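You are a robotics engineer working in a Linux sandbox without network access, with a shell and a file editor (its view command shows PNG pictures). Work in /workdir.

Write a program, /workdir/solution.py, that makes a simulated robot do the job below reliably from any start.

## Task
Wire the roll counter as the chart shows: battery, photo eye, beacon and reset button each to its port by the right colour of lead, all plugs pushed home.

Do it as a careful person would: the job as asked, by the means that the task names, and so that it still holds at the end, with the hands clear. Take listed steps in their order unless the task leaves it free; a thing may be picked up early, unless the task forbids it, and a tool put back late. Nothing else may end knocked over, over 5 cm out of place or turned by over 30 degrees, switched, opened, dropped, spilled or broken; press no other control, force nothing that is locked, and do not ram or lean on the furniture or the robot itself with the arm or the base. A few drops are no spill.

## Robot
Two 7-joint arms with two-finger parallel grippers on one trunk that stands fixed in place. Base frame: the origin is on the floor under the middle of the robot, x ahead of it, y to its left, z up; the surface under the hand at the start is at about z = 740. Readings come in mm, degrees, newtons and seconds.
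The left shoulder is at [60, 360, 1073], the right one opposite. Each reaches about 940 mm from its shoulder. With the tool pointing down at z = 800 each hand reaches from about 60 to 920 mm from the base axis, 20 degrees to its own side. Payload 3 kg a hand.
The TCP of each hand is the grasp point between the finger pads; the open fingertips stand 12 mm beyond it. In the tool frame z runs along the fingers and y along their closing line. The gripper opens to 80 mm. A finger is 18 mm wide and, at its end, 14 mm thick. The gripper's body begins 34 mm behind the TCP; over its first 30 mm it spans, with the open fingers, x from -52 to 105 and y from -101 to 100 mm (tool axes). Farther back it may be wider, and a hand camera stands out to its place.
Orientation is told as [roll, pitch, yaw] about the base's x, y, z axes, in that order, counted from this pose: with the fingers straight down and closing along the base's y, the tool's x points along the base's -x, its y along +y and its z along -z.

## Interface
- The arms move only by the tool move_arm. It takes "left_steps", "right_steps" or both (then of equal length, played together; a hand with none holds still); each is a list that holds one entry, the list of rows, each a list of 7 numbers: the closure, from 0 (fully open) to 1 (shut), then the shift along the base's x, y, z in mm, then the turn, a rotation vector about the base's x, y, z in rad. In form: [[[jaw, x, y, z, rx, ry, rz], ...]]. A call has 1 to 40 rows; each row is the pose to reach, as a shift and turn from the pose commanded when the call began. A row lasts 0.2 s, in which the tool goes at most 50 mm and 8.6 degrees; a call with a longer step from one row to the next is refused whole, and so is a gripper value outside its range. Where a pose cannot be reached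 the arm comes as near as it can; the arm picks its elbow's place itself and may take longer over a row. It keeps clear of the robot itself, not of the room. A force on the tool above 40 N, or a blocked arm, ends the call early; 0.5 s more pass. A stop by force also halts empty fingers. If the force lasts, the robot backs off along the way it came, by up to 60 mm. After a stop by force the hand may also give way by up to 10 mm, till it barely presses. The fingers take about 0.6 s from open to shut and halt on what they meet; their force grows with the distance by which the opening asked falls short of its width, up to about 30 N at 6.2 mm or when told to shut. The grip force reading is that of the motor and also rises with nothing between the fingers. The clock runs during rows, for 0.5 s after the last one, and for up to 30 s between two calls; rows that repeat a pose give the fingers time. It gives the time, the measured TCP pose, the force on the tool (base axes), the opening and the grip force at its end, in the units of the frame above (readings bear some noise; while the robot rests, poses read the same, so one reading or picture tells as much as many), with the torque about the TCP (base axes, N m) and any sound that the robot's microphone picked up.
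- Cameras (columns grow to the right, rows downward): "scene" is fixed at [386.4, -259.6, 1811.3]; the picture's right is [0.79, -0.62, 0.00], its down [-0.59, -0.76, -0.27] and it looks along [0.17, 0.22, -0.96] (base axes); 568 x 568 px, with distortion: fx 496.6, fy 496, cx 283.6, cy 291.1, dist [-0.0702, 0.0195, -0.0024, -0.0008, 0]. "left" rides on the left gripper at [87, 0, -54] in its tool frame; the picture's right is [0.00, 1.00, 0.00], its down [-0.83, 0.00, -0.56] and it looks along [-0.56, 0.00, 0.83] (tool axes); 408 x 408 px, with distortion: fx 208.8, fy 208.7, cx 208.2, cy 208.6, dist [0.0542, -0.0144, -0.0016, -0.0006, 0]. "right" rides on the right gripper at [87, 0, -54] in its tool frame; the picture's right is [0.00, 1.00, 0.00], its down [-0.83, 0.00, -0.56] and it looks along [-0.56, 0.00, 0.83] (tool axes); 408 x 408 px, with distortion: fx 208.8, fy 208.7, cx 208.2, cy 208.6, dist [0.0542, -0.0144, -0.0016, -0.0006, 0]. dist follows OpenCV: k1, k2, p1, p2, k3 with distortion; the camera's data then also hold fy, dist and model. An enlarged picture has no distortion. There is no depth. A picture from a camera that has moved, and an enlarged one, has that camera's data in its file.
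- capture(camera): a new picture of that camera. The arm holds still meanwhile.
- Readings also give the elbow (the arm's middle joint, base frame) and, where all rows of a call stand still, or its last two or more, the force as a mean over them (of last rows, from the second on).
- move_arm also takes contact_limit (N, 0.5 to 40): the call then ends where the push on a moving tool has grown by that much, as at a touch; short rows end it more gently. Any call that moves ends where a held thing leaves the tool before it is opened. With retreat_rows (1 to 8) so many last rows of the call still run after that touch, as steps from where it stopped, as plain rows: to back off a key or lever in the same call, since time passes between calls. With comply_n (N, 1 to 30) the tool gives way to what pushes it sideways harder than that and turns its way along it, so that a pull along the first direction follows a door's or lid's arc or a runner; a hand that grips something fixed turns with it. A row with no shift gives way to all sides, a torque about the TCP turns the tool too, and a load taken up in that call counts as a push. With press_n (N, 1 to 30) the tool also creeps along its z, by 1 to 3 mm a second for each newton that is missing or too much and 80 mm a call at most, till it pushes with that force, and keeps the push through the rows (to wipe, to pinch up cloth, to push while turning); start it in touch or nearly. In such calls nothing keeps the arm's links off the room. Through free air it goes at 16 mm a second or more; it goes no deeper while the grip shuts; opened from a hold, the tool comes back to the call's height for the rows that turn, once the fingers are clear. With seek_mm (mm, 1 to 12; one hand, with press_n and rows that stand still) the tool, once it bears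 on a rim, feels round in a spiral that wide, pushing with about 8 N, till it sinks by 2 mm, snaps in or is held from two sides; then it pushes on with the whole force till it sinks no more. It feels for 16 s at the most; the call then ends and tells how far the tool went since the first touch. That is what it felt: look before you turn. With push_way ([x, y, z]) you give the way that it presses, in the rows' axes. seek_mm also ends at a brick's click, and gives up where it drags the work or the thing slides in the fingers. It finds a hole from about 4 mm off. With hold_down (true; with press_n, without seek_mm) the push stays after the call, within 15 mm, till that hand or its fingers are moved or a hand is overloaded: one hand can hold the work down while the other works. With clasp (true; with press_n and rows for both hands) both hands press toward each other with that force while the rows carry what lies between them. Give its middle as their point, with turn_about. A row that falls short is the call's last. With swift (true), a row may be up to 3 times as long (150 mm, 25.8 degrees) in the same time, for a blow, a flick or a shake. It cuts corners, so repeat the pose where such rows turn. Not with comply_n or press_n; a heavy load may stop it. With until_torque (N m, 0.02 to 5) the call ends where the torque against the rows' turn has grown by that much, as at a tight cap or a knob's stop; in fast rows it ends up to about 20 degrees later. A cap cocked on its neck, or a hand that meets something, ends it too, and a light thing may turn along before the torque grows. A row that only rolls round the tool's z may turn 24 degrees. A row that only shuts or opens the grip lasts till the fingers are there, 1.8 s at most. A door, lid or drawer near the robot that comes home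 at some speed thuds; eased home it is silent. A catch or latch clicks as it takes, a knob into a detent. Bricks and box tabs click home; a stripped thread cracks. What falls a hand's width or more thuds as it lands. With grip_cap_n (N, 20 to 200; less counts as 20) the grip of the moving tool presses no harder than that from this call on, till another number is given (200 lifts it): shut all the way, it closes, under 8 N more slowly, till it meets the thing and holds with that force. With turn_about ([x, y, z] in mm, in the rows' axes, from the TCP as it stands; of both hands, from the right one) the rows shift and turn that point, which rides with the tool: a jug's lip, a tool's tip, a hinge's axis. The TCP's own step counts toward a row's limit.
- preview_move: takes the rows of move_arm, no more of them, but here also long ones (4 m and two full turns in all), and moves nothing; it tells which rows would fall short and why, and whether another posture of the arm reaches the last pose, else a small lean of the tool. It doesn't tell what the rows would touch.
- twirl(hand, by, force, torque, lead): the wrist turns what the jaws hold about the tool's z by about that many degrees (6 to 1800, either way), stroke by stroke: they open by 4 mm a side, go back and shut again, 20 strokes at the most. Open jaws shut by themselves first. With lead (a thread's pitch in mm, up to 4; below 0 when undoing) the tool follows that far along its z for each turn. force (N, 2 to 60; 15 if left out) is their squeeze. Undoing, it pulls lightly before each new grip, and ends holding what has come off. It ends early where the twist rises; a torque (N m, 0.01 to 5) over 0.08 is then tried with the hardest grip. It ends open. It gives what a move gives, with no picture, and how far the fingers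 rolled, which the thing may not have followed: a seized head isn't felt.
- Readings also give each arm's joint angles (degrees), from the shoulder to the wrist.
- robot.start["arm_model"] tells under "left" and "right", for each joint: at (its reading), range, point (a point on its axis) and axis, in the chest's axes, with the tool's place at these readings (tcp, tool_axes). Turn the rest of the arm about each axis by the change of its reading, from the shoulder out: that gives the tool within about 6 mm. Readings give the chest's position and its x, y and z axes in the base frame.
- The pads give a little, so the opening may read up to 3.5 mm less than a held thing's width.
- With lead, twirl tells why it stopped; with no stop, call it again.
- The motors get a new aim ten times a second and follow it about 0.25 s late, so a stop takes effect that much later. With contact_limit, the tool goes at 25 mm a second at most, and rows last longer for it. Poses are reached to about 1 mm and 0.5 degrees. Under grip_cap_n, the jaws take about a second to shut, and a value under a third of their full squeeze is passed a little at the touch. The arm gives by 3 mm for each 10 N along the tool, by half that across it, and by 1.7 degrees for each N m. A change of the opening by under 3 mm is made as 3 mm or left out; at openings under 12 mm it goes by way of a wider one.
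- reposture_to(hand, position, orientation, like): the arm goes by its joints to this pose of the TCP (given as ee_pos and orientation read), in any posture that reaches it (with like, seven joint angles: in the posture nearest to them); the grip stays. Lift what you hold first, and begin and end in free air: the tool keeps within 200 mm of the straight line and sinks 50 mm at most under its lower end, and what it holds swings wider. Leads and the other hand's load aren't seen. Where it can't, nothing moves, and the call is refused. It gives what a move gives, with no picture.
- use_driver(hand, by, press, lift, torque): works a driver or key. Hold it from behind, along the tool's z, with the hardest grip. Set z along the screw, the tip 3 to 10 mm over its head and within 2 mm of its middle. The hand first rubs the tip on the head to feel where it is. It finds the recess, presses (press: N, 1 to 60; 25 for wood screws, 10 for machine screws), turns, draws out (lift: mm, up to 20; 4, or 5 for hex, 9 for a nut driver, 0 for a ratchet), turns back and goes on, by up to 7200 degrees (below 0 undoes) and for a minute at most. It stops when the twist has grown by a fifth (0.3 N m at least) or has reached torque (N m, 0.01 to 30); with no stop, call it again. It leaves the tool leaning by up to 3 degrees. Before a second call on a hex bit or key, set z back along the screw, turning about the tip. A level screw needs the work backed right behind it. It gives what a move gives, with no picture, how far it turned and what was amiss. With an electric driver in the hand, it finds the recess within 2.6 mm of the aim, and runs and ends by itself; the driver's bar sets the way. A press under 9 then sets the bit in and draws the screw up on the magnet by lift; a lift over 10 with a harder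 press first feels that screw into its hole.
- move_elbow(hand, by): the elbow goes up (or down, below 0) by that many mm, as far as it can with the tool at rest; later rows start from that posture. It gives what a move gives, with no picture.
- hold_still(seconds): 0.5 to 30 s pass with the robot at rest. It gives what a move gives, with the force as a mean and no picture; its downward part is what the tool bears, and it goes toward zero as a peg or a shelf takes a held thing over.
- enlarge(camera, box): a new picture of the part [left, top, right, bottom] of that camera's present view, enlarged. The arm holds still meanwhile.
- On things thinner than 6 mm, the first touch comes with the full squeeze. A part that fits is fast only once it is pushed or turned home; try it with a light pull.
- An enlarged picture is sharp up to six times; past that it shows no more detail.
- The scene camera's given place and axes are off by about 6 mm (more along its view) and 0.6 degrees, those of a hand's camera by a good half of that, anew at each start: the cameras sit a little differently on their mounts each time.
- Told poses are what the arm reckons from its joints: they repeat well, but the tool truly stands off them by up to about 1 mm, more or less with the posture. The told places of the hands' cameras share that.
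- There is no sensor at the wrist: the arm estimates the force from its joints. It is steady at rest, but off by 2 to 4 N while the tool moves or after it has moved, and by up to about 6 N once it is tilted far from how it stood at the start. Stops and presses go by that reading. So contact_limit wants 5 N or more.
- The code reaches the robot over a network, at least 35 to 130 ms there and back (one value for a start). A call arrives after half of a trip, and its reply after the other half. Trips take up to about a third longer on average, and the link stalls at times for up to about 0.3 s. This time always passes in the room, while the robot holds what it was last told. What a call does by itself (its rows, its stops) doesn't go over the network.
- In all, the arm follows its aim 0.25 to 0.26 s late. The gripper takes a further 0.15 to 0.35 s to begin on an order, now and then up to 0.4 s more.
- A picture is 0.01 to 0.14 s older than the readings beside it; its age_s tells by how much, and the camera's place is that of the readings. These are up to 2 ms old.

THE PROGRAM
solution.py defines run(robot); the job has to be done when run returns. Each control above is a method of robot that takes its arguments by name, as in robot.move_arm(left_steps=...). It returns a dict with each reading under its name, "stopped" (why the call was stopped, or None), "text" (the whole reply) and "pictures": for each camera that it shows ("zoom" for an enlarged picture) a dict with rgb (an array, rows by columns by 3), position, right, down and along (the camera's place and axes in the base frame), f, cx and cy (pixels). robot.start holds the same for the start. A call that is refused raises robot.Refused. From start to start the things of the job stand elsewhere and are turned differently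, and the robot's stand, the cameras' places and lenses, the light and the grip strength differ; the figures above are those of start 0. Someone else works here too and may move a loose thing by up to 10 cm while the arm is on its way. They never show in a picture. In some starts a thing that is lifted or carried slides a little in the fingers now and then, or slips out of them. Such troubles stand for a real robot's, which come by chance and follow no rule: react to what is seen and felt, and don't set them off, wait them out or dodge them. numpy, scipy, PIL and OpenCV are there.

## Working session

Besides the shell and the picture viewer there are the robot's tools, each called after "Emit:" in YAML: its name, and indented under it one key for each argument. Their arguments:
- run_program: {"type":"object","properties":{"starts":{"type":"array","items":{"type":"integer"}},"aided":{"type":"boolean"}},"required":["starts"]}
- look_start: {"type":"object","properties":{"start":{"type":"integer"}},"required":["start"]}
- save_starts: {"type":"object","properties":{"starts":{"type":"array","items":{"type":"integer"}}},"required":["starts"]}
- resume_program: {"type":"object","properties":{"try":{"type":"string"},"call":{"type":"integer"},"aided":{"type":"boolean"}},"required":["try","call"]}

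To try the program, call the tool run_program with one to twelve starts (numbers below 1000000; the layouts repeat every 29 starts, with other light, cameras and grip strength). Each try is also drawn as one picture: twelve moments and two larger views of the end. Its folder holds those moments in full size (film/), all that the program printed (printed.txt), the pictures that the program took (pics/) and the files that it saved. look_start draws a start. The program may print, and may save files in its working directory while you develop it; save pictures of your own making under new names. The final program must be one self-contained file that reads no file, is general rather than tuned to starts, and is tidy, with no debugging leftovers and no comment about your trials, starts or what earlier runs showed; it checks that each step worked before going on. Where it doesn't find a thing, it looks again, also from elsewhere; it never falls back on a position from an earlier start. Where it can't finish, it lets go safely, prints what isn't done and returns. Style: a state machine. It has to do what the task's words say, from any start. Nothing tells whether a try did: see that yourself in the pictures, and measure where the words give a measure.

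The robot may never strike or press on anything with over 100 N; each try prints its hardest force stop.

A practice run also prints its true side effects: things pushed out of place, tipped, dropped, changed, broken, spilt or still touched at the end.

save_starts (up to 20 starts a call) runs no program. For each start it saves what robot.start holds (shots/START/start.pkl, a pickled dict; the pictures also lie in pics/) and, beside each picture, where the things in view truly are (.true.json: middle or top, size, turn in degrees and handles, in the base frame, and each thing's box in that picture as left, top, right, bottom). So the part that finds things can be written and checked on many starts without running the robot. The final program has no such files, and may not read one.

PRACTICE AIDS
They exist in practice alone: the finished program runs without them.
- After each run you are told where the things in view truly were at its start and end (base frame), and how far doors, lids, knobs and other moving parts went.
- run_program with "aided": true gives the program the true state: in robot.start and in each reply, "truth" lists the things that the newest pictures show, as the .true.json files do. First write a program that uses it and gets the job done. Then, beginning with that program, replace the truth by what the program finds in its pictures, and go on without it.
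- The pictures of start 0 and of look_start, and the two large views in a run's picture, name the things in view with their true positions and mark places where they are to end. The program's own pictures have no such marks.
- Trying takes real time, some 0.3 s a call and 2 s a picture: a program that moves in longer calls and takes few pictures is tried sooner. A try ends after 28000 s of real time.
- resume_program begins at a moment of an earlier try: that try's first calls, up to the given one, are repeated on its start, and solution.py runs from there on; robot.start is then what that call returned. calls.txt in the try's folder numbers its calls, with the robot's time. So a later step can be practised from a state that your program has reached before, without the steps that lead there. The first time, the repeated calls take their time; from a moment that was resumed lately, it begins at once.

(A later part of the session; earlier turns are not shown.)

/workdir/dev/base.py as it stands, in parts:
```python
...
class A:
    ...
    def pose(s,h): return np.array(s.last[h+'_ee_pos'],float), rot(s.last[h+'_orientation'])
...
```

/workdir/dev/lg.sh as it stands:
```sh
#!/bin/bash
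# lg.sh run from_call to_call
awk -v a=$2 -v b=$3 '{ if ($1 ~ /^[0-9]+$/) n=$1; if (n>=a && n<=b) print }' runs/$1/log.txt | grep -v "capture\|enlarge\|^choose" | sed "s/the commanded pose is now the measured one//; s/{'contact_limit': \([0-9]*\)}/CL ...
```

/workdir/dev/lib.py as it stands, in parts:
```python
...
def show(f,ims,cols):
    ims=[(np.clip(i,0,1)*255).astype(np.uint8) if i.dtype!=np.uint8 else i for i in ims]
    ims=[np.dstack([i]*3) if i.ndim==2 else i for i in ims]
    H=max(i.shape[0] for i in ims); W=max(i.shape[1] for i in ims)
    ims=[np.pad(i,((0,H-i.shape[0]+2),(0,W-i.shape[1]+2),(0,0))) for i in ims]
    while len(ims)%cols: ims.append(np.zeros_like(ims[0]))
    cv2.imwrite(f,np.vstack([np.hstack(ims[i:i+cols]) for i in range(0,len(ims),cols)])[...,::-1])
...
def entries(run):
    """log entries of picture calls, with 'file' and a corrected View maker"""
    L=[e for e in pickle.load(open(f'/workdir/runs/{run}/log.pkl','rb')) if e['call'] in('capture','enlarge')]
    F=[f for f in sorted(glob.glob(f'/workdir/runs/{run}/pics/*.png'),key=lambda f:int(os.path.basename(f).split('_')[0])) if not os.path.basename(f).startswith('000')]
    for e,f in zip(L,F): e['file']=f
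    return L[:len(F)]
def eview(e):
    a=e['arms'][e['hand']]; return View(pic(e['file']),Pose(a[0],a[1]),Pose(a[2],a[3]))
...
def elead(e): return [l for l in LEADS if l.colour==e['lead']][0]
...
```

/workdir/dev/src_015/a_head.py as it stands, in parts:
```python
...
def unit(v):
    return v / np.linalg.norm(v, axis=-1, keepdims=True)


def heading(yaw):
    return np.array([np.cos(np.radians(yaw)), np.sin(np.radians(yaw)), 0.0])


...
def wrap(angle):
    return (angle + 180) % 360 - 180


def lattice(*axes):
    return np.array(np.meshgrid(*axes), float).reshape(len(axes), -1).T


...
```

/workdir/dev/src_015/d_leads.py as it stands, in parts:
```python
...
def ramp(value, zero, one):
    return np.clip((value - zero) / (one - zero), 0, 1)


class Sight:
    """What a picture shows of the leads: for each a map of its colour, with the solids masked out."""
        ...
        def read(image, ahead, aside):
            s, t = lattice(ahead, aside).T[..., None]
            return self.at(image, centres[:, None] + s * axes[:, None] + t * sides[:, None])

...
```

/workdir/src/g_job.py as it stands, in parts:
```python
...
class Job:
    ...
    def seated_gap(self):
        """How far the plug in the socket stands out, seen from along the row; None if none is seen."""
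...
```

```bash
cd /workdir; dev/lg.sh 022_start135 235 270; grep -n "capture\|enlarge" runs/022_start135/log.txt | awk -F: '{print $2}' | sed -n 35,70p; ls runs/022_start135/pics | sed -n 30,80p; cat src/d_leads.py
```

```text
 235 t327.0 r 19r [-24.6 -21.9 48.5 25. -0.3] F [-24.6, -4.8, 4.8] w 12.6 g 40.8 heard: snap
 236 t329.2 r 2r [-24.6 -22.1 48.6 25. -0.2] F [-0.1, 1.5, 1.1] w 23.6 g 0.1 
 237 t329.9 r 1r [-28.5 -22. 60.1 25.7 -0.3] F [0.4, 0.9, -0.2] w 23.6 g 0.1 
 238 t330.9 r 2r [-29.2 -22.6 150.4 25.7 -0.3] F [0.5, -0.2, 0.3] w 23.6 g 0.1 
 239 t333.5 r 10r [-149. -429.2 280.6 -0. 0.4] F [0.0, 1.2, 0.4] w 79.9 g 0.1 
 240 t334.3 r 1r [-149. -429.5 280.5 -0.1 0.3] F [0.1, 1.3, 0.1] w 79.9 g 0.2 
check_plug red battery t334.3 truth (-14 24 39 y0 t90) (-13 226 39 y1 t90)
 241 t337.5 l 13r [-32.2 239.9 150.1 -0.3 -90.1] F [1.5, 1.8, 0.7] w 79.7 g 0.1 
 242 t338.2 l 1r [-32.1 240. 149.9 -0.3 -89.9] F [1.3, 1.5, 0.3] w 79.7 g 0.1 
 gap red battery -2.0
check_plug red 12 V t338.2 truth (-14 24 39 y0 t90) (-13 226 39 y1 t90)
 244 t340.3 l 5r [-33.1 60.6 149.8 -0. -90. ] F [2.2, 0.3, 1.2] w 79.7 g 0.2 
 245 t341.1 l 1r [-33.5 60.4 149.8 0.1 -90.1] F [1.2, -0.4, 1.2] w 79.7 g 0.1 
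 gap red 12 V -0.5
check_plug yellow photo eye t341.1 truth (-14 -66 39 y-1 t90) (-13 144 39 y0 t90)
 247 t342.8 l 3r [-33. 156.6 150.7 0.3 -90.2] F [-0.1, -0.3, 0.6] w 79.7 g 0.1 
 248 t343.6 l 1r [-32.6 158.2 150.5 0.1 -90.1] F [1.1, -0.6, 0.2] w 79.7 g 0.1 
 250 t345.1 l 2r [-32.7 212. 189.5 -0.1 -89.7] F [0.8, -0.2, 0.6] w 79.7 g 0.0 
 251 t345.9 l 1r [-32.8 212.3 189.5 -0.2 -89.7] F [0.8, 0.0, 1.5] w 79.7 g 0.0 
 gap yellow photo eye None
survey yellow photo eye t345.9 truth (-14 -66 39 y-1 t90) (-13 144 39 y0 t90)
 253 t349.4 l 12r [-110. 329.9 249.7 0.3 0.2] F [1.7, 0.4, -0.6] w 79.7 g 0.1 
 254 t350.2 l 1r [-110. 329.8 249.9 0.2 -0. ] F [1.7, 0.0, -0.1] w 79.7 g 0.1 
 257 t353.7 l 4r [ 49.9 400.5 229.3 4.7 -0.1] F [-0.2, 1.4, 0.8] w 79.7 g 0.0 
 258 t354.5 l 1r [ 49.7 400.7 230.2 5. -0.1] F [-0.2, 1.1, 0.9] w 79.7 g 0.1 
 260 t357.5 l 8r [-130.1 119.8 249.9 -0. 0.3] F [2.1, 1.1, 1.7] w 79.7 g 0.1 
 261 t358.3 l 1r [-130. 119.5 250.1 -0.1 0.3] F [2.0, 1.1, 1.9] w 79.7 g 0.0 
 264 t362.8 l 8r [109.4 380.2 200.1 10.1 -40.2] F [-0.1, 0.4, 0.1] w 79.7 g 0.0 
 265 t363.6 l 1r [109.4 380.5 200. 10.1 -40. ] F [0.2, 1.1, -0.1] w 79.7 g 0.1 
shift_lead yellow photo eye t363.6 truth (-14 -66 39 y-1 t90) (-13 144 39 y0 t90)
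 seen 231
lay_out_afresh yellow photo eye t363.6 truth (-14 -66 39 y-1 t90) (-13 144 39 y0 t90)
 seen 231
unplug yellow photo eye t363.6 truth (-14 -66 39 y-1 t90) (-13 144 39 y0 t90)
 take [-24. -67.5 49.6 25. 0. ] open 26 thick 14.0
 267 t368.5 l 14r [-23.4 -68. 70.3 24.9 -0.2] F [-0.9, -1.3, 1.6] w 26.3 g 0.0 
 268 t369.9 l 1r [-24. -67.2 49.1 25.2 -0.1] F [0.4, 0.1, 1.4] w 26.3 g 0.0 CL8 
 269 t371.2 l 2r [-24.1 -67.1 48.9 25.2 -0.1] F [0.2, 0.6, 1.5] w 12.6 g 41.5 
 270 t373.4 l 8r [-53.4 -67. 49.2 25. 0.1] F [0.9, -0.4, 0.9] w 12.6 g 40.9 heard: pop
carry yellow photo eye t373.4 truth (-44 -67 39 y0 t90) (-13 144 39 y0 t90)
   156 enlarge right
   164 capture right
   165 enlarge right
   168 enlarge right
   175 enlarge right
   177 enlarge right
   186 capture right
   187 enlarge right
   190 enlarge right
   198 enlarge right
   200 enlarge right
   208 capture right
   209 enlarge right
   220 capture right
   221 enlarge right
   224 enlarge right
   231 enlarge right
   233 enlarge right
   243 enlarge left
   246 enlarge left
   249 enlarge left
   252 enlarge left
   255 capture left
   256 enlarge left
   259 capture left
   262 capture left
   263 enlarge left
   266 capture left
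   277 capture left
   278 enlarge left
   281 capture left
   284 capture left
   285 enlarge left
   288 capture left
   296 capture left
   297 enlarge left
061_left.png
062_zoom.json
062_zoom.png
075_left.json
075_left.png
076_zoom.json
076_zoom.png
080_zoom.json
080_zoom.png
089_zoom.json
089_zoom.png
091_zoom.json
091_zoom.png
101_left.json
101_left.png
102_zoom.json
102_zoom.png
105_zoom.json
105_zoom.png
116_zoom.json
116_zoom.png
118_zoom.json
118_zoom.png
127_left.json
127_left.png
128_zoom.json
128_zoom.png
132_zoom.json
132_zoom.png
140_zoom.json
140_zoom.png
142_zoom.json
142_zoom.png
155_right.json
155_right.png
156_zoom.json
156_zoom.png
169_right.json
169_right.png
170_zoom.json
170_zoom.png
174_zoom.json
174_zoom.png
183_zoom.json
183_zoom.png
185_zoom.json
185_zoom.png
194_right.json
194_right.png
195_zoom.json
195_zoom.png


# ---------------------------------------------------------------- the leads

@dataclass(frozen=True)
class Plug:
    centre: np.ndarray      # of its body
    axis: np.ndarray        # towards its pin

    def point(self, ahead):
        return self.centre + np.multiply.outer(ahead, self.axis)

    def beside(self, points):
        """How far to the left of its line these points are."""
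        return np.cross(self.axis, points - self.centre)[..., 2]

    @property
    def yaw(self):
        return yaw_of(self.axis)

    @property
    def pitch(self):
        return float(np.degrees(np.arcsin(self.axis[2])))


def ramp(value, zero, one):
    return np.clip((value - zero) / (one - zero), 0, 1)


class Sight:
    """What a picture shows of the leads: for each a map of its colour, with the solids masked out."""

    def __init__(self, view, solids):
        self.view = view
        rays, eye = view.rays(), view.pose.p
        self.free = rays[..., 2] < -0.15
        for low, high in solids:
            a, b = (low - 1.5 - eye) / rays, (high + 1.5 - eye) / rays
            self.free &= np.maximum(np.minimum(a, b).max(2), 0) > np.maximum(a, b).min(2)
        table = self.free & on_table(eye - rays * eye[2] / np.minimum(rays[..., 2:], -0.15))
        rgb = blur(view.rgb, 0.6)
        rgb /= np.median(rgb[table] if table.sum() > 500 else rgb.reshape(-1, 3), 0) + 1e-3
        self.hue, self.saturation, self.value = cv2.split(cv2.cvtColor(rgb, cv2.COLOR_RGB2HSV))
        self.colours = {lead: self.colour_map(lead) * self.free for lead in LEADS}

    def colour_map(self, lead):
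        """1 on the lead's colour, 0 off it, and a half on its edges."""
        chroma = self.saturation * self.value * ramp(abs(wrap(self.hue - lead.hue)), lead.hue_range + 6, lead.hue_range)
        near = np.ones((5, 5))
        vivid = cv2.dilate(ramp(self.saturation, 0.25, 0.42) * ramp(chroma, 0.1, 0.2), near)
        return ramp(chroma / (cv2.dilate(chroma, near) + 1e-3), 0.25, 0.75) * vivid

    def at(self, image, points):
        pixels = self.view.project(points)
        return sample(image, pixels.reshape(-1, pixels.shape[-2], 2)).reshape(pixels.shape[:-1])

    def from_above(self, lead, height, step=2.0):
        """The colour map redrawn on a level plane: the grid's points and the values there."""
        x, y = np.meshgrid(np.arange(TABLE_FRONT - 90, 300, step), np.arange(-TABLE_SIDE, TABLE_SIDE, step))
        grid = np.dstack([x, y, np.full_like(x, height)])
        near = np.linalg.norm(grid - self.view.pose.p, axis=2) < 620
        return grid, self.at(self.colours[lead], grid) * near

    def cord_points(self, lead):
        """Points along the middle of a lead's cord, taken to lie on the table."""
        grid, colour = self.from_above(lead, CORD_RADIUS)
        labels, _ = ndimage.label(colour > 0.4, np.ones((3, 3)))
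        colour = blur(colour * (np.bincount(labels.ravel())[labels] >= 12) * (labels > 0), 1.0)
        return grid[(colour > 0.25) & (colour > 0.8 * cv2.dilate(colour, np.ones((3, 3))))]

    def plug_scores(self, lead, centres, axes):
        """How well plugs at these places fit: a thick coloured body, a dark boot, then the cord."""
        sides = unit(np.cross(axes, centres - self.view.pose.p))

        def read(image, ahead, aside):
            s, t = lattice(ahead, aside).T[..., None]
            return self.at(image, centres[:, None] + s * axes[:, None] + t * sides[:, None])

        colour = self.colours[lead]
        body = read(colour, [-11, -5, 0, 5, 11], [-4.5, 0, 4.5]).mean(1)
        beside = read(colour, [-10, 0, 10], [-11, 11]).mean(1)
        ahead = read(colour, [27], [-4.5, 0, 4.5]).mean(1)
        boot = read(colour, [-23], [-4.5, 0, 4.5]).mean(1)
        dark = read(ramp(self.value, 0.8, 0.35), [-20, -22], [-1.5, 1.5]).mean(1)
        cord = read(colour, [-32, -39], [-3, 0, 3]).max(1)
        return body * (0.55 + 0.25 * cord + 0.2 * dark) - 0.6 * beside - 0.25 * (ahead + boot)

    def plugs(self, lead):
        """The plugs of a lead that lie in view."""
        grid, colour = self.from_above(lead, BODY_RADIUS)
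        thick = cv2.blur(colour, (5, 5))
        spots = grid[thick > max(0.62, np.sort(thick.ravel())[-600])]
        if len(spots) == 0:
            return []
        axes = np.tile([heading(yaw) for yaw in range(0, 360, 10)], (len(spots), 1))
        centres = np.repeat(spots, 36, 0)
        scores = self.plug_scores(lead, centres, axes)
        found = []
        while scores.max() > 0.45 and len(found) < 2:
            i = scores.argmax()
            plug = self.fit_plug(lead, Plug(centres[i], axes[i]))
            scores[np.linalg.norm(centres - centres[i], axis=1) < 13] = 0
            if (plug and self.view.inside(self.view.project(plug.point(np.array([-38, 38])))).all()
                    and all(np.linalg.norm(plug.centre - other.centre) > 12 for other in found)):
                found.append(plug)
        return found

    def outline(self, plug):
        """Points on the edge of a plug's coloured body as seen from here, and the ways outwards."""
        ray = unit(plug.centre - self.view.pose.p)
        side = unit(np.cross(plug.axis, ray))
        top = np.cross(plug.axis, side)
        from_behind = plug.axis @ ray > 0
        half, edge = BODY_LENGTH / 2, []
        for sign in (-1, 1):
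            edge += [(plug.point(s) + sign * BODY_RADIUS * side, sign * side) for s in np.linspace(-12, 12, 7)]
        for angle in np.radians([55, 72, 90, 108, 125]):
            across, up = np.cos(angle) * side, np.sin(angle) * top
            edge.append((plug.point(half) + BODY_RADIUS * (across + (up if from_behind else -up)), plug.axis))
            edge.append((plug.point(-half) + (BOOT_RADIUS if from_behind else BODY_RADIUS) * (across + up), -plug.axis))
        return np.array(edge).transpose(1, 0, 2)

    def fit_plug(self, lead, plug):
        """Moves a plug at its height till its outline lies on the colour's edges; None if it won't."""
        def placed(x):
            return Plug(np.array([x[0], x[1], plug.centre[2]]), heading(x[2]))

        def residuals(x, edges, ways, used):
            points = self.view.project(self.outline(placed(x))[0])
            return np.r_[(((edges - points) * ways).sum(1) / (ways ** 2).sum(1) - x[3])[used], 0.5 * x[3]]

        x = np.r_[plug.centre[:2], plug.yaw, 0.0]
        for reach in (6.0, 4.0, 3.0):
            points, outwards = self.outline(placed(x))
            steps = np.linspace(-reach, reach, 25)
            profile = self.at(self.colours[lead], points[:, None] + steps[:, None] * outwards[:, None])
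            inner, outer = profile[:, :4].mean(1), profile[:, -3:].mean(1)
            used = inner - outer > 0.4
            if used[:14].sum() < 6 or used[14:].sum() < 3:
                return None
            share = np.clip((profile - outer[:, None]) / np.maximum(inner - outer, 0.4)[:, None], 0, 1).mean(1)
            edges = self.view.project(points + (2 * share[:, None] - 1) * reach * outwards)
            ways = self.view.project(points + outwards) - self.view.project(points)
            x = optimize.least_squares(residuals, x, loss="soft_l1", f_scale=0.5, args=(edges, ways, used)).x
        return placed(x)

    def seated_gap(self, lead, socket):
        """How far the plug in a socket stands out from being home; None if there is no such plug."""
        axis = heading(0)
        home = np.array([-BODY_LENGTH, SOCKETS[socket], SOCKET_HEIGHT])
        side = unit(np.cross(axis, home - self.view.pose.p))
        step, length = 0.25, 32
        ahead, aside = np.arange(-lead.pin - 12, 14, step), np.arange(-11, 11, step)
        colour = self.at(self.colours[lead], home + ahead[:, None, None] * axis + aside[:, None] * side)
        body = ndimage.uniform_filter(colour, (length, int(12 / step)), mode="constant")
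        edge = body[length:] - body[:-length]
        return -float(ahead[edge.max(1).argmax() + length // 2]) if edge.max() > 0.55 else None

    def behind(self, points, plug):
        """Which of the points are seen where a plug's body is."""
        rays = unit(points - self.view.pose.p)
        spine = plug.point(np.linspace(-12, 12, 7)) - self.view.pose.p
        return np.linalg.norm(np.cross(rays[:, None], spine), axis=2).min(1) < BODY_RADIUS + 3.5


def arc_colours(view, centres, radius, half_angle):
    """The colours along the upper arcs of circles that face the camera."""
    angles = np.radians(np.linspace(-half_angle, half_angle, 15))
    spokes = np.c_[0 * angles, np.sin(angles), np.cos(angles)]
    return sample(blur(view.rgb, 1.2), view.project(centres[:, None] + radius * spokes))


def held_plug(view, tcp, lead):
    """The plug between the fingers, seen from behind against a plain face.

    Its height and pitch follow from the arcs of its black boot and of its front rim. Where
    the rim is hidden, the plug points down somewhat more steeply than the line of sight.
    """
    pure = cv2.cvtColor(np.float32([[[lead.hue, 1, 1]]]), cv2.COLOR_HSV2RGB).ravel()
    usual = tcp + [GRIP_BEHIND - BODY_LENGTH, 0, BODY_RADIUS - GRIP_HEIGHT]
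    rears = usual + lattice([0], np.arange(-1.5, 1.6, 0.25), np.arange(-6, 8, 0.2))
    inside, outside = (arc_colours(view, rears, BOOT_RADIUS + by, 70) for by in (-0.7, 0.1))
    scores = (outside @ unit(pure - pure.mean()) - np.ptp(inside, axis=2)).mean(1)
    rear = rears[scores.argmax()] if scores.max() > 0.04 else usual

    ray = rear + BODY_RADIUS * UP - view.pose.p
    hidden = rear + BODY_LENGTH * ray / ray[0]
    noses = hidden + np.outer(np.arange(13, -1, -0.1), UP)
    noses = noses[view.inside(view.project(noses + (BODY_RADIUS + 0.8) * UP), 3)]
    inside, outside = (arc_colours(view, noses, BODY_RADIUS + by, 30) for by in (0, 0.8))
    steps = np.median((outside - inside) / ((outside + inside).max(2, keepdims=True) + 0.1), 1)
    contrast = np.linalg.norm(steps[10:] - steps[:-10], axis=1)
    noses = noses[10:]
    top = np.argmax(np.r_[contrast[:-1] > 0.035, True])
    nose = noses[top + contrast[top:top + 8].argmax()]
    if nose[2] < hidden[2] + 0.3:
        nose = hidden - 1.3 * UP
    return Plug((rear + nose) / 2, unit((nose - rear) * [1, 0, 1]))


@dataclass(frozen=True)
class Lay:
    """How a lead lies: its loose plugs and points along its cord, and the outline of all other leads."""
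    lead: Lead
    plugs: list
    cord: np.ndarray
    others: np.ndarray

    @property
    def huddled(self):
        """Whether its two plugs lie too close together for a finger to get between them."""
        return len(self.plugs) == 2 and np.linalg.norm(self.plugs[0].centre - self.plugs[1].centre) < 32

    def clutter(self, but=None):
        """Points, each as thick as a cord and as high as its z, that stand for all that lies about."""
        return np.concatenate([self.cord + CORD_RADIUS * UP, self.others,
                               *[plug_points(plug, self.lead) for plug in self.plugs if plug is not but]])


def plug_points(plug, lead):
    ahead, aside = np.r_[lattice(np.arange(-13, 14, 4), [-4.5, 4.5]), lattice(np.arange(-24, 16 + lead.pin, 4), [0])].T
    return plug.point(ahead) + np.outer(aside, np.cross(UP, plug.axis)) + BODY_RADIUS * UP


def linked(points, reach=16):
    tree = spatial.cKDTree(points)
    return tree.sparse_distance_matrix(tree, reach).tocsr()


def without_specks(points):
    """Those points that are part of a long strand on the table."""
    if len(points) == 0:
        return points
    _, labels = sparse.csgraph.connected_components(linked(points))
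    return points[np.bincount(labels, on_table(points, 5))[labels] >= 25]


def read_lay(sight, lead):
    plugs, cords = {}, {}
    for each in LEADS:
        cords[each] = without_specks(sight.cord_points(each))
        plugs[each] = sight.plugs(each) if len(cords[each]) else []
        for plug in plugs[each]:
            cords[each] = cords[each][~sight.behind(cords[each], plug)]
    others = [Lay(each, plugs[each], cords[each], np.zeros((0, 3))).clutter() for each in LEADS if each != lead]
    return Lay(lead, plugs[lead], cords[lead], np.concatenate(others))
```

```bash
cd /workdir; cat src/a_head.py src/c_room.py src/e_arm.py; cat dev/lib.py; cat dev/pv2.py
```

```text
"""Wires the roll counter: each device to its port, by the lead that the chart shows.

The program finds the row of boxes, calibrates both hand cameras on its sockets and then
works through the leads with a state machine (class Job). Lengths are in mm, angles in
degrees. All planning is done in the row's frame: x points into the boxes' faces, y to the
left along them, z up from the table.
"""
from dataclasses import dataclass

import cv2
import numpy as np
from scipy import ndimage, optimize, sparse, spatial
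from scipy.spatial.transform import Rotation


@dataclass(frozen=True)
class Lead:
    colour: str
    hue: float
    hue_range: float
    pin: float      # length of the plugs' pins
    device: str
    port: str
    hand: str       # the side on which it is laid out


# The chart.
LEADS = (Lead("red", 2, 9, 10, "battery", "12 V", "left"),
         Lead("yellow", 47, 9, 14, "photo eye", "SENSOR", "left"),
         Lead("blue", 211, 18, 14, "beacon", "LAMP", "right"),
         Lead("green", 139, 22, 30, "reset button", "RESET", "right"))

# The equipment: where each socket sits along the row, and the sizes of plug and cord.
SOCKETS = {"battery": 225.0, "photo eye": 143.0, "LAMP": 67.5, "12 V": 22.5,
           "RESET": -22.5, "SENSOR": -67.5, "beacon": -143.0, "reset button": -225.0}
SOCKET_HEIGHT = 40.0
BODY_RADIUS, BODY_LENGTH, BOOT_RADIUS, BOOT_LENGTH = 7.0, 30.0, 5.0, 10.0
CORD_RADIUS, CORD_LENGTH = 2.5, 390.0
TABLE_HEIGHT = 740.0

# The robot.
SIDE = {"left": 1, "right": -1}
SHOULDER = np.array([60.0, 360.0, 0.0])     # the left one, from the chest
WRIST = np.array([88.0, 0.0, -207.0])       # in the tool's frame
ARM_LENGTH = 705.0                          # from the shoulder to the wrist
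FULL_OPENING, FINGER_WIDTH, FINGER_THICKNESS = 80.0, 18.0, 14.0
FINGERTIP = 12.0                            # beyond the TCP

# The way of working. A plug is held with the fingers leaning ahead, which keeps the hand off the boxes.
GRIP_TILT = 25.0
GRIP_BEHIND = 24.0                          # the TCP behind the front of the plug's body
GRIP_HEIGHT = 16.6                          # the TCP over the table as a plug is taken
TIP_HEIGHT = 1.9                            # its fingertips then
PINCH_TIP_HEIGHT = 1.3                      # the fingertips as a cord is taken
SKEWS = (0, -13, 13, -26, 26)
WIDE_SKEWS = (*SKEWS, -36, 36, -45, 45)
CARRY_HEIGHT, SAFE_HEIGHT, HOIST_HEIGHT = 80.0, 150.0, 410.0
TRIES_PER_LEAD = 20

UP = np.array([0.0, 0.0, 1.0])


# ---------------------------------------------------------------- geometry

def unit(v):
    return v / np.linalg.norm(v, axis=-1, keepdims=True)


def heading(yaw):
    return np.array([np.cos(np.radians(yaw)), np.sin(np.radians(yaw)), 0.0])


def yaw_of(v):
    return float(np.degrees(np.arctan2(v[1], v[0])))


def wrap(angle):
    return (angle + 180) % 360 - 180


def lattice(*axes):
    return np.array(np.meshgrid(*axes), float).reshape(len(axes), -1).T


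@dataclass(frozen=True)
class Pose:
    p: np.ndarray
    R: np.ndarray

    def __matmul__(self, other):
        return Pose(self.p + self.R @ other.p, self.R @ other.R)

    def inverse(self):
        return Pose(-self.R.T @ self.p, self.R.T)

    def apply(self, points):
        return np.asarray(points, float) @ self.R.T + self.p


def pose_from(six):
    return Pose(np.array(six[:3], float), Rotation.from_rotvec(six[3:], degrees=True).as_matrix())


FINGERS_DOWN = np.diag([-1.0, 1.0, -1.0])


def stance_at(point, tilt, yaw):
    """A stance of a hand is its TCP, how far its fingers lean ahead from straight down, and its yaw."""
    return np.r_[point, tilt, yaw].astype(float)


def raised(stance, by):
    return stance + [0, 0, by, 0, 0]


def at_height(stance, height):
    return raised(stance, height - stance[2])


def tool_pose(stance):
    turn = Rotation.from_euler("yz", [-stance[3], stance[4]], degrees=True).as_matrix()
    return Pose(stance[:3], turn @ FINGERS_DOWN)


def steps_along(stances, step):
    """The way through these stances, in steps of at most `step` mm and a matching turn."""
    steps = []
    for a, b in zip(stances, stances[1:]):
        count = max(np.linalg.norm((b - a)[:3]) / step, np.linalg.norm((b - a)[3:]) / min(7.5, step / 3), 1)
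        steps += list(np.linspace(a, b, int(np.ceil(count)) + 1)[1:])
    return steps


IDENTITY = pose_from([0] * 6)


# ---------------------------------------------------------------- pictures

class View:
    """A picture with its camera; `frame` and `mount` re-express and correct the camera's pose."""

    def __init__(self, picture, frame=IDENTITY, mount=IDENTITY):
        self.rgb = np.asarray(picture["rgb"], np.float32) / 255
        axes = np.array([picture["right"], picture["down"], picture["along"]], float).T
        told = Pose(np.array(picture["position"], float), Rotation.from_matrix(axes).as_matrix())
        self.pose = frame.inverse() @ told @ mount
        self.focal = np.array([picture["f"], picture.get("fy", picture["f"])], float)
        self.centre = np.array([picture["cx"], picture["cy"]], float)
        self.dist = np.array(picture.get("dist", np.zeros(5)), float)

    def project(self, points, pose=None):
        pose = pose or self.pose
        q = (np.asarray(points, float) - pose.p) @ pose.R
        depth = np.maximum(q[..., 2], 1.0)
        x, y = q[..., 0] / depth, q[..., 1] / depth
        k1, k2, p1, p2, k3 = self.dist
        r2 = np.minimum(x * x + y * y, 2.5)
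        gain = 1 + r2 * (k1 + r2 * (k2 + r2 * k3))
        u = x * gain + 2 * p1 * x * y + p2 * (r2 + 2 * x * x)
        v = y * gain + 2 * p2 * x * y + p1 * (r2 + 2 * y * y)
        return np.stack([u, v], -1) * self.focal + self.centre

    def rays(self):
        """The way that each pixel looks."""
        rows, columns = self.rgb.shape[:2]
        level = (lattice(np.arange(columns), np.arange(rows)) - self.centre) / self.focal
        level = cv2.undistortPoints(level[:, None], np.eye(3), self.dist).reshape(rows, columns, 2)
        return (unit(np.dstack([level, np.ones((rows, columns))])) @ self.pose.R.T + 1e-9).astype(np.float32)

    def inside(self, pixels, border=0):
        return np.all((pixels >= border) & (pixels <= np.array(self.rgb.shape[1::-1]) - 1 - border), -1)


def sample(image, pixels):
    """Values of an image at an array (rows, columns, 2) of pixel places; 0 outside of it."""
    return cv2.remap(image.astype(np.float32), pixels.astype(np.float32), None, cv2.INTER_LINEAR)


def blur(image, sigma):
    return cv2.GaussianBlur(image.astype(np.float32), (0, 0), sigma)


# ---------------------------------------------------------------- what is in the hand's way

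# Solids in the row's frame, each as its lowest and its highest corner.
BOXES = np.array([
    [[0, 190, 0], [70, 260, 76]], [[44, 197, 0], [66, 253, 90]],            # battery, terminals
    [[0, 118, 0], [60, 168, 76]], [[20, 131, 0], [57, 155, 114]],           # photo eye, head
    [[0, -95, 0], [70, 95, 76]],                                            # counter
    [[0, -168, 0], [60, -118, 76]], [[13, -163, 0], [53, -123, 122]],       # beacon, lamp
    [[0, -257, 0], [64, -193, 76]], [[11, -246, 0], [53, -204, 105]],       # reset box, button
    [[-19, 215, 0], [89, 235, 5]], [[-19, 133, 0], [79, 153, 5]], [[-19, -10, 0], [89, 10, 5]],
    [[-19, -153, 0], [79, -133, 5]], [[-19, -235, 0], [83, -215, 5]],       # screw tabs
    [[160, -205, 0], [400, 205, 50]], [[190, -222, 45], [400, 222, 120]],   # chart on its feet
    [[222, -222, 45], [400, 222, 200]], [[260, -222, 45], [400, 222, 345]]], float)
TABLE_FRONT, TABLE_BACK, TABLE_SIDE = -200.0, 420.0, 640.0


def solids_with(plugged):
    """The boxes, and the room that plugs and their stiff cords take up in these sockets."""
    plug = np.array([[[-BODY_LENGTH - BOOT_LENGTH, -BODY_RADIUS, -BODY_RADIUS], [0, BODY_RADIUS, BODY_RADIUS]],
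                     [[-80, -10, -14], [-BODY_LENGTH - BOOT_LENGTH, 10, 3]]])
    return np.concatenate([BOXES, *[plug + [0, SOCKETS[socket], SOCKET_HEIGHT] for socket in plugged]])


# Points on the outside of the gripper's body, its camera and the wrist, in the tool's frame.
HAND = np.r_[lattice([-24, 0, 24], np.linspace(-102, 102, 18), [-34]),
             lattice([-28, 28], np.linspace(-102, 102, 9), [-55, -100]),
             lattice([-52], [-18, 0, 18], [-44, -64, -84]),
             lattice([77], [-15, 15], [-62]), lattice([95], [-15, 15], [-49]), lattice([111], [-15, 15], [-72]),
             lattice([-55, 55], [-55, 0, 55], [-130, -180, -230])]


def hand_shape(opening):
    finger = np.r_[lattice([-9, 9], [opening / 2, opening / 2 + 14], [12, -6, -20]),
                   lattice([-11, 11], [opening / 2 + 27], [-20, -34])]
    return np.r_[HAND, finger, finger * [1, -1, 1]]


def gaps(points, solids):
    """How far each point is from the nearest solid."""
    outside = np.maximum(np.maximum(solids[:, 0] - points[:, None], points[:, None] - solids[:, 1]), 0)
    return np.sqrt((outside ** 2).sum(2).min(1))


def clearance(stances, shape, solids):
    """The least gap between the solids and a shape that rides with the tool through these stances."""
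    return min(gaps(tool_pose(stance).apply(shape), solids).min() for stance in stances)


def on_table(points, margin=0.0):
    x, y = points[..., 0], points[..., 1]
    return (x > TABLE_FRONT + margin) & (x < TABLE_BACK - margin) & (abs(y) < TABLE_SIDE - margin)


# ---------------------------------------------------------------- an arm

class Arm:
    """One arm with its camera, moved by stances in the row's frame."""

    def __init__(self, robot, name):
        self.robot, self.name, self.side = robot, name, SIDE[name]
        self.frame, self.mount = row_frame(0, 0, 0), IDENTITY
        self.opening = FULL_OPENING
        self.sounds = []
        self.read(robot.start)
        self.lens = View(robot.start["pictures"][name], self.tool)
        self.shoulder = np.array(robot.start["chest position"]) + SHOULDER * [1, self.side, 1]

    def read(self, reply):
        turn = Rotation.from_euler("xyz", reply[f"{self.name}_orientation"], degrees=True).as_matrix()
        self.tool = Pose(np.array(reply[f"{self.name}_ee_pos"], float), turn @ FINGERS_DOWN)
        self.width = reply[f"{self.name}_width"]
        self.stopped = reply["stopped"]
        self.sounds += [line for line in reply["text"].splitlines() if line.startswith("heard")]

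    def heard(self, sound):
        """Whether there was such a sound since the last time that this was asked."""
        before = len(self.sounds)
        self.sounds = [line for line in self.sounds if sound not in line]
        return len(self.sounds) < before

    def holds(self, thickness):
        return max(thickness - 3.5, 1) < self.width < thickness + 1.5

    @property
    def stance(self):
        pose = self.frame.inverse() @ self.tool
        _, pitch, yaw = Rotation.from_matrix(pose.R @ FINGERS_DOWN).as_euler("xyz", degrees=True)
        return stance_at(pose.p, -pitch, self.wrist_yaw(yaw))

    def wrist_yaw(self, yaw):
        """The same heading, counted within the turn that this wrist has."""
        middle = -60 * self.side
        return middle + wrap(yaw - middle)

    def spare_reach(self, stance):
        """Roughly how much nearer than the arm's limits a stance is."""
        wrist = (self.frame @ tool_pose(stance)).apply(WRIST)
        return min(ARM_LENGTH - np.linalg.norm(wrist - self.shoulder), 155 - abs(stance[4] + 60 * self.side))

    def rows(self, stances):
        poses = [self.frame @ tool_pose(stance) for stance in stances]
        return [[1 - self.opening / FULL_OPENING, *(pose.p - self.tool.p).tolist(),
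                 *Rotation.from_matrix(pose.R @ self.tool.R.T).as_rotvec().tolist()] for pose in poses]

    def reaches(self, stances):
        """Asks the robot whether the hand can go from here through these stances."""
        steps = steps_along([self.stance, *stances], 45)
        steps = [steps[round(i)] for i in np.linspace(0, len(steps) - 1, min(len(steps), 40))]
        return "fall short" not in self.robot.preview_move(**{f"{self.name}_steps": [self.rows(steps)]})["text"]

    def play(self, rows, **options):
        self.read(self.robot.move_arm(**{f"{self.name}_steps": [rows]}, **options))

    def stay(self, rows, **options):
        self.play([[1 - self.opening / FULL_OPENING] + [0.0] * 6] * rows, **options)

    def move(self, stances, step=45, **options):
        """Goes through the stances, `step` mm a row; tells whether it got to the last."""
        steps = steps_along([self.stance, *stances], step)
        for first in range(0, len(steps), 40):
            self.play(self.rows(steps[first:first + 40]), **options)
            if self.stopped:
                return False
        return np.linalg.norm((self.stance - stances[-1])[:3]) < 4

    def way_to(self, goal, solids):
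        """A way for the empty hand: straight if that is high and clear, else over the top."""
        here = self.stance
        if (min(here[2], goal[2]) > 90
                and clearance(steps_along([here, goal], 25), hand_shape(FULL_OPENING), solids) > 20):
            return [goal]
        return [at_height(here, max(here[2], SAFE_HEIGHT)), at_height(goal, max(goal[2], SAFE_HEIGHT)), goal]

    def set_jaws(self, opening):
        self.opening = opening
        self.stay(2)

    def pixels_of(self, points):
        """Where the hand's camera now sees these points."""
        return self.lens.project((self.tool.inverse() @ self.frame).apply(points), self.lens.pose @ self.mount)

    def picture(self):
        return self.robot.capture(camera=self.name)["pictures"][self.name]

    def look(self, at=None):
        """The camera's whole view, or the part of it around the points `at`, enlarged."""
        if at is None:
            return View(self.picture(), self.frame, self.mount)
        size = np.array(self.lens.rgb.shape[1::-1])
        pixels = np.clip(self.pixels_of(at), 0, size)
        side = int(np.clip(np.ptp(pixels, axis=0).max(), size.min() / 6, size.min()))
        corner = np.clip((pixels.min(0) + pixels.max(0) - side) / 2, 0, size - side).astype(int)
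        reply = self.robot.enlarge(camera=self.name, box=[*corner.tolist(), *(corner + side).tolist()])
        return View(reply["pictures"]["zoom"], self.frame, self.mount)
import sys, glob, json, os, pickle, numpy as np, cv2, time
src=''.join(open(f).read() for f in sorted(glob.glob('/workdir/src/[a-z]_*.py')))
exec(compile(src,'core','exec'),globals())
def pic(f):
    f=f.replace('.png','').replace('.json','')
    d=json.load(open(f+'.json')); d['rgb']=cv2.imread(f+'.png')[...,::-1].copy(); return d
def pics(run,cam): return [pic(f) for f in sorted(glob.glob(f'{run}/pics/*_{cam}.png'))]
def truth0(layout):
    T={}
    for c in ['scene','left','right']:
        for t in json.load(open(f'/workdir/shots/{layout%29}/pics/000_{c}.true.json'))['things']: T[(t['name'],tuple(t['centre']))]=t
    return list(T.values())
def show(f,ims,cols):
    ims=[(np.clip(i,0,1)*255).astype(np.uint8) if i.dtype!=np.uint8 else i for i in ims]
    ims=[np.dstack([i]*3) if i.ndim==2 else i for i in ims]
    H=max(i.shape[0] for i in ims); W=max(i.shape[1] for i in ims)
    ims=[np.pad(i,((0,H-i.shape[0]+2),(0,W-i.shape[1]+2),(0,0))) for i in ims]
    while len(ims)%cols: ims.append(np.zeros_like(ims[0]))
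    cv2.imwrite(f,np.vstack([np.hstack(ims[i:i+cols]) for i in range(0,len(ims),cols)])[...,::-1])
np.set_printoptions(precision=2,suppress=True,linewidth=200)
def entries(run):
    """log entries of picture calls, with 'file' and a corrected View maker"""
    L=[e for e in pickle.load(open(f'/workdir/runs/{run}/log.pkl','rb')) if e['call'] in('capture','enlarge')]
    F=[f for f in sorted(glob.glob(f'/workdir/runs/{run}/pics/*.png'),key=lambda f:int(os.path.basename(f).split('_')[0])) if not os.path.basename(f).startswith('000')]
    for e,f in zip(L,F): e['file']=f
    return L[:len(F)]
def eview(e):
    a=e['arms'][e['hand']]; return View(pic(e['file']),Pose(a[0],a[1]),Pose(a[2],a[3]))
def upright(e,size=400):
    im=cv2.resize(pic(e['file'])['rgb'][::-1,::-1].copy(),(size,size),interpolation=cv2.INTER_CUBIC)
    cv2.putText(im,f"{e['file'].split('/')[-3][9:]} {e['n']} {e['state'][:6]} {e['lead']}",(4,16),0,.5,(255,255,0),1); return im
class _R:
    start=pickle.load(open('/workdir/shots/0/start.pkl','rb'))
    def preview_move(s,**k): return dict(text='ok')
def earm(e):
    a=e['arms'][e['hand']]; arm=Arm(_R(),e['hand']); arm.frame=Pose(a[0],a[1]); arm.mount=Pose(a[2],a[3]); arm.tool=Pose(a[4],a[5]); return arm
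def esolids(e): return solids_with(e['plugged'])
def elead(e): return [l for l in LEADS if l.colour==e['lead']][0]
def elay(e): return read_lay(Sight(eview(e),esolids(e)),elead(e))
COL=dict(red=(255,0,0),yellow=(255,255,0),blue=(0,60,255),green=(0,255,0))
def plan_image(lay,side,solids=BOXES,k=.6):
    P=lambda p:(int((330-(p[1]-side*270))*k),int((300-p[0])*k))
    im=np.full((int(560*k),int(680*k),3),90,np.uint8); cv2.rectangle(im,P([-200,-640]),P([420,640]),(130,130,130),-1)
    for lo,hi in solids: cv2.rectangle(im,P(lo),P(hi),(30,30,30),1)
    for q in lay.others: cv2.circle(im,P(q),1,(200,200,200),-1)
    for q in np.concatenate([lay.cord,*[plug_points(p,lay.lead) for p in lay.plugs]]): cv2.circle(im,P(q),1,COL[lay.lead.colour],-1)
    return im,P
# pv2.py "run:lead:state:call:n" ... : pictures the program took, several runs in one sheet
exec(open('dev/lib.py').read())
ims=[]
for spec in sys.argv[1:]:
    run,lead,state,call,n=spec.split(':')
    E=[e for e in entries(run) if e['lead']==lead and e['state'] in state.split(',') and e['call']==call][:int(n)]
    ims+=[upright(e,340) for e in E]
show('view/a.png',ims,min(len(ims),4))
```

```bash
cd /workdir; cat > dev/t20.py <<'EOF'
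exec(open('dev/lib.py').read())
E=[e for e in entries('022_start135') if e['state']=='check_plug'][:4]
ims=[]
for e in E:
    v=eview(e); s=Sight(v,BOXES); lead=elead(e)
    print(e['n'],e['lead'],e['socket'],s.seated_gap(lead,e['socket']))
    ims.append(cv2.resize(v.rgb,(400,400)))
for e in E:
    v=eview(e); s=Sight(v,BOXES); lead=elead(e)
    ims.append(cv2.resize(s.colours[lead],(400,400)))
show('view/a.png',ims,4)
e=E[2]; v=eview(e); s=Sight(v,BOXES)
home=np.array([-15,SOCKETS[e['socket']],SOCKET_HEIGHT])
pts=home+lattice([-10,0,10],[-5,0,5],[0])
for im in (s.hue,s.saturation,s.value): print(s.at(im,pts[None]))
print(s.at(v.rgb[...,0],pts[None]),s.at(v.rgb[...,1],pts[None]),s.at(v.rgb[...,2],pts[None]))
EOF
python3 dev/t20.py
```

```text
243 red battery -2.0
246 red 12 V -0.5
249 yellow photo eye None
252 yellow photo eye None
[[50.95 49.28 47.   49.46 46.5  44.75 53.47 53.88 50.66]]
[[0.28 0.32 0.37 0.28 0.34 0.41 0.25 0.25 0.29]]
[[1.41 1.41 1.41 1.41 1.41 1.41 1.41 1.41 1.41]]
[[1.   0.99 1.   1.   1.   1.   1.   1.   1.  ]] [[0.92 0.9  0.88 0.92 0.89 0.86 0.94 0.94 0.92]] [[0.69 0.64 0.59 0.68 0.62 0.56 0.71 0.72 0.68]]
```

View /workdir/view/a.png

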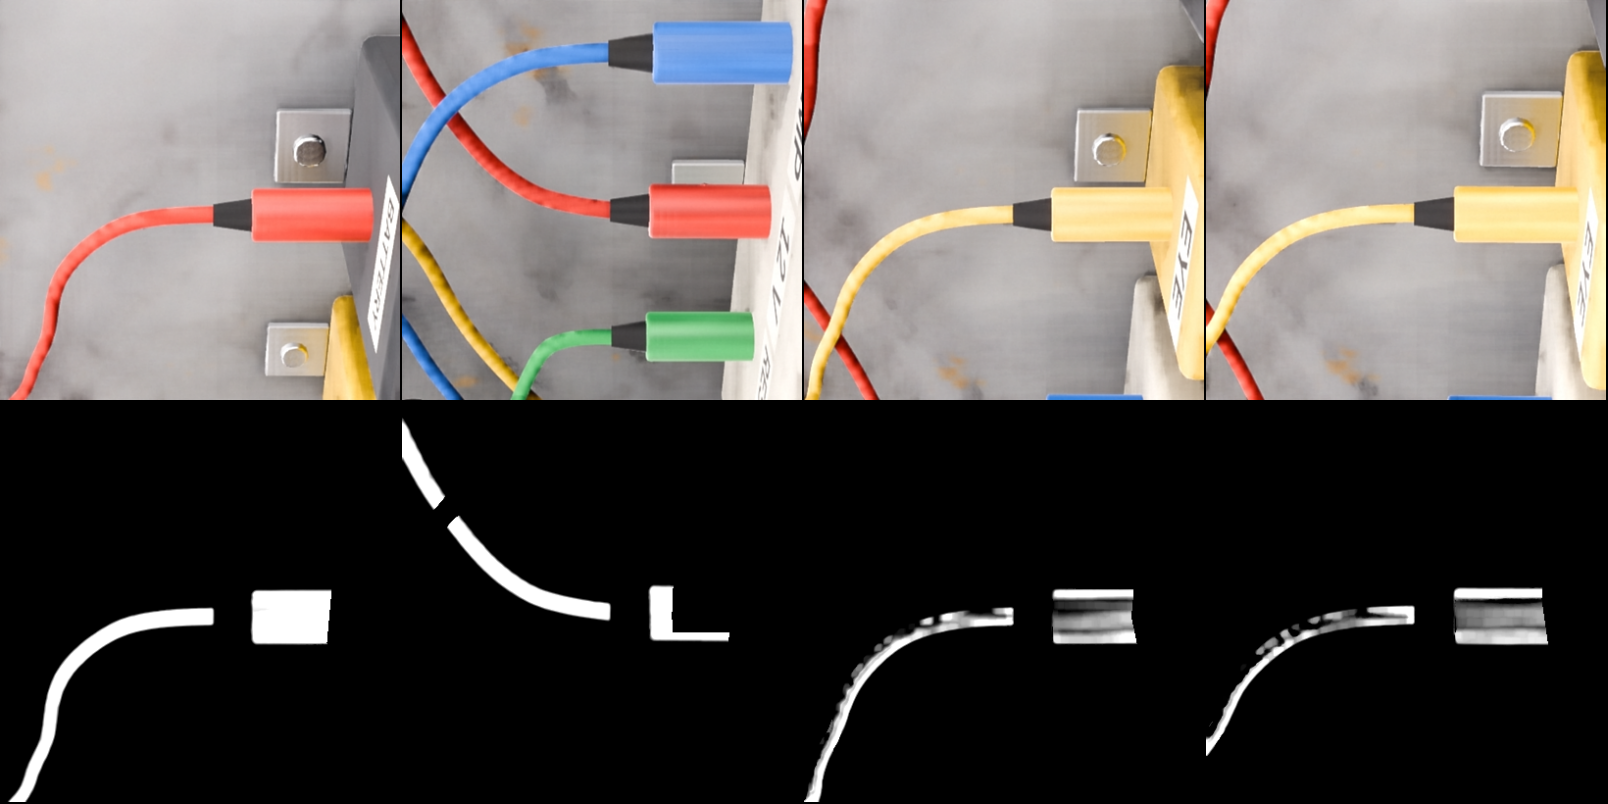

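```bash
cd /workdir; cat > dev/t21.py <<'EOF'
exec(open('dev/lib.py').read())
from multiprocessing import Pool
def cmap(self,lead,lo,hi):
    chroma = self.saturation * self.value * ramp(abs(wrap(self.hue - lead.hue)), lead.hue_range + 6, lead.hue_range)
    near = np.ones((5, 5))
    vivid = cv2.dilate(ramp(self.saturation, lo, hi) * ramp(chroma, 0.1, 0.2), near)
    return ramp(chroma / (cv2.dilate(chroma, near) + 1e-3), 0.25, 0.75) * vivid
def edge_of(self,cm,lead,y):
    axis = heading(0)
    home = np.array([-BODY_LENGTH, y, SOCKET_HEIGHT])
    side = unit(np.cross(axis, home - self.view.pose.p))
    step, length = 0.25, 32
    ahead, aside = np.arange(-lead.pin - 12, 14, step), np.arange(-11, 11, step)
    colour = self.at(cm, home + ahead[:, None, None] * axis + aside[:, None] * side)
    body = ndimage.uniform_filter(colour, (length, int(12 / step)), mode="constant")
    edge = body[length:] - body[:-length]
    return edge.max(), -float(ahead[edge.max(1).argmax() + length // 2])
def work(run):
    out=[]
    try: E=[e for e in entries(run) if e['state']=='check_plug' and e['call']=='enlarge']
    except Exception as x: return out
    for e in E:
        v=eview(e); s=Sight(v,BOXES); lead=elead(e); y=SOCKETS[e['socket']]
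        new=cmap(s,lead,.08,.16)
        home=np.array([-20,y,SOCKET_HEIGHT]); pts=(home+lattice([-6,0,3],[-4,-2,0,2,4],[0]))[None]
        fp=max(max(edge_of(s,cmap(s,l,.08,.16),l,y+d)[0] for d in(-22,22)) for l in LEADS)
        fo=max(max(edge_of(s,s.colours[l],l,y+d)[0] for d in(-22,22)) for l in LEADS)
        out.append((run,e['n'],e['lead'],e['socket'],*edge_of(s,s.colours[lead],lead,y),*edge_of(s,new,lead,y),fo,fp,np.median(s.at(s.saturation,pts)),np.median(s.at(s.hue,pts))))
    return out
runs=[os.path.basename(os.path.dirname(f)) for f in sorted(glob.glob('runs/*/log.pkl'))]
with Pool(6) as p: R=sum(p.map(work,runs),[])
pickle.dump(R,open('dev/t21.pkl','wb'))
print(len(runs),len(R))
f=lambda r:' '.join(f'{x:.2f}' if not isinstance(x,(str,int)) else str(x) for x in r)
print('old worst'); [print(f(r)) for r in sorted(R,key=lambda r:r[4])[:14]]
print('new worst'); [print(f(r)) for r in sorted(R,key=lambda r:r[6])[:14]]
print('false pos'); [print(f(r)) for r in sorted(R,key=lambda r:-r[9])[:8]]
d=np.array([r[7]-r[5] for r in R if r[4]>.55]); print('gap change',d.mean(),d.std(),abs(d).max())
g=np.array([r[7] for r in R]); print(np.percentile(g,[0,1,10,50,90,99,100]))
EOF
nproc; time python3 dev/t21.py
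```

```text
2
95 688
old worst
010_start42 335 red battery 0.00 18.00 0.00 18.00 0.00 0.01 0.01 173.38
010_start42 338 red battery 0.00 18.00 0.00 18.00 0.00 0.06 0.01 202.55
011_start45 278 green reset button 0.00 38.00 0.00 38.00 0.29 0.29 0.03 262.08
011_start45 281 green reset button 0.00 38.00 0.00 38.00 0.30 0.30 0.02 258.46
016_start291 186 yellow photo eye 0.00 22.00 0.00 22.00 0.00 0.01 0.07 229.22
016_start291 189 yellow photo eye 0.00 22.00 0.00 16.50 0.00 0.00 0.06 224.92
016_start295 213 blue beacon 0.00 22.00 0.00 22.00 0.00 0.00 0.01 149.32
016_start295 216 blue beacon 0.00 22.00 0.00 22.00 0.00 0.00 0.01 122.93
016_start303 135 red battery 0.00 18.00 0.00 18.00 0.22 0.22 0.03 201.38
016_start303 138 red battery 0.00 18.00 0.00 18.00 0.38 0.38 0.03 199.89
016_start304 100 red battery 0.00 18.00 0.00 18.00 0.00 0.00 0.01 188.23
016_start304 103 red battery 0.00 18.00 0.00 18.00 0.00 0.00 0.01 189.81
022_start135 249 yellow photo eye 0.46 -1.75 0.96 -1.75 0.00 0.18 0.28 49.66
014_start122 281 green RESET 0.49 -0.00 0.97 -1.75 0.07 0.07 0.44 135.88
new worst
010_start42 335 red battery 0.00 18.00 0.00 18.00 0.00 0.01 0.01 173.38
010_start42 338 red battery 0.00 18.00 0.00 18.00 0.00 0.06 0.01 202.55
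011_start45 278 green reset button 0.00 38.00 0.00 38.00 0.29 0.29 0.03 262.08
011_start45 281 green reset button 0.00 38.00 0.00 38.00 0.30 0.30 0.02 258.46
016_start291 186 yellow photo eye 0.00 22.00 0.00 22.00 0.00 0.01 0.07 229.22
016_start295 213 blue beacon 0.00 22.00 0.00 22.00 0.00 0.00 0.01 149.32
016_start295 216 blue beacon 0.00 22.00 0.00 22.00 0.00 0.00 0.01 122.93
016_start303 135 red battery 0.00 18.00 0.00 18.00 0.22 0.22 0.03 201.38
016_start303 138 red battery 0.00 18.00 0.00 18.00 0.38 0.38 0.03 199.89
016_start304 100 red battery 0.00 18.00 0.00 18.00 0.00 0.00 0.01 188.23
016_start304 103 red battery 0.00 18.00 0.00 18.00 0.00 0.00 0.01 189.81
016_start291 189 yellow photo eye 0.00 22.00 0.00 16.50 0.00 0.00 0.06 224.92
011_start57 203 yellow SENSOR 0.85 -0.75 0.86 -0.75 0.35 0.35 0.49 36.08
014_start122 267 yellow SENSOR 0.86 -0.75 0.90 -0.75 0.33 0.34 0.42 34.67
false pos
016_start291 180 red battery 0.98 -1.75 0.98 -1.75 0.89 0.89 0.68 3.90
011_start55 231 blue LAMP 0.89 -0.75 0.97 -0.75 0.48 0.59 0.84 213.40
015_start243039 257 green reset button 0.97 1.25 0.98 1.25 0.57 0.57 0.57 137.71
022_start135 561 green reset button 0.94 0.50 0.97 0.50 0.55 0.56 0.48 133.92
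022_start135 555 blue beacon 0.97 -0.25 0.97 -0.25 0.54 0.55 0.62 214.09
022_start135 558 blue LAMP 0.95 -1.00 0.97 -1.00 0.55 0.55 0.67 215.30
022_start135 550 red 12 V 0.76 -0.25 0.98 -0.75 0.54 0.55 0.62 4.60
022_start135 564 green RESET 0.79 -0.00 0.97 -0.50 0.55 0.55 0.50 134.99
gap change -0.13075780089153047 0.3256455778599039 1.75
[-3.25 -2.5  -1.75 -0.5   0.75 18.   38.  ]
real	2m57.538s
user	5m32.104s
sys	0m17.123s
```

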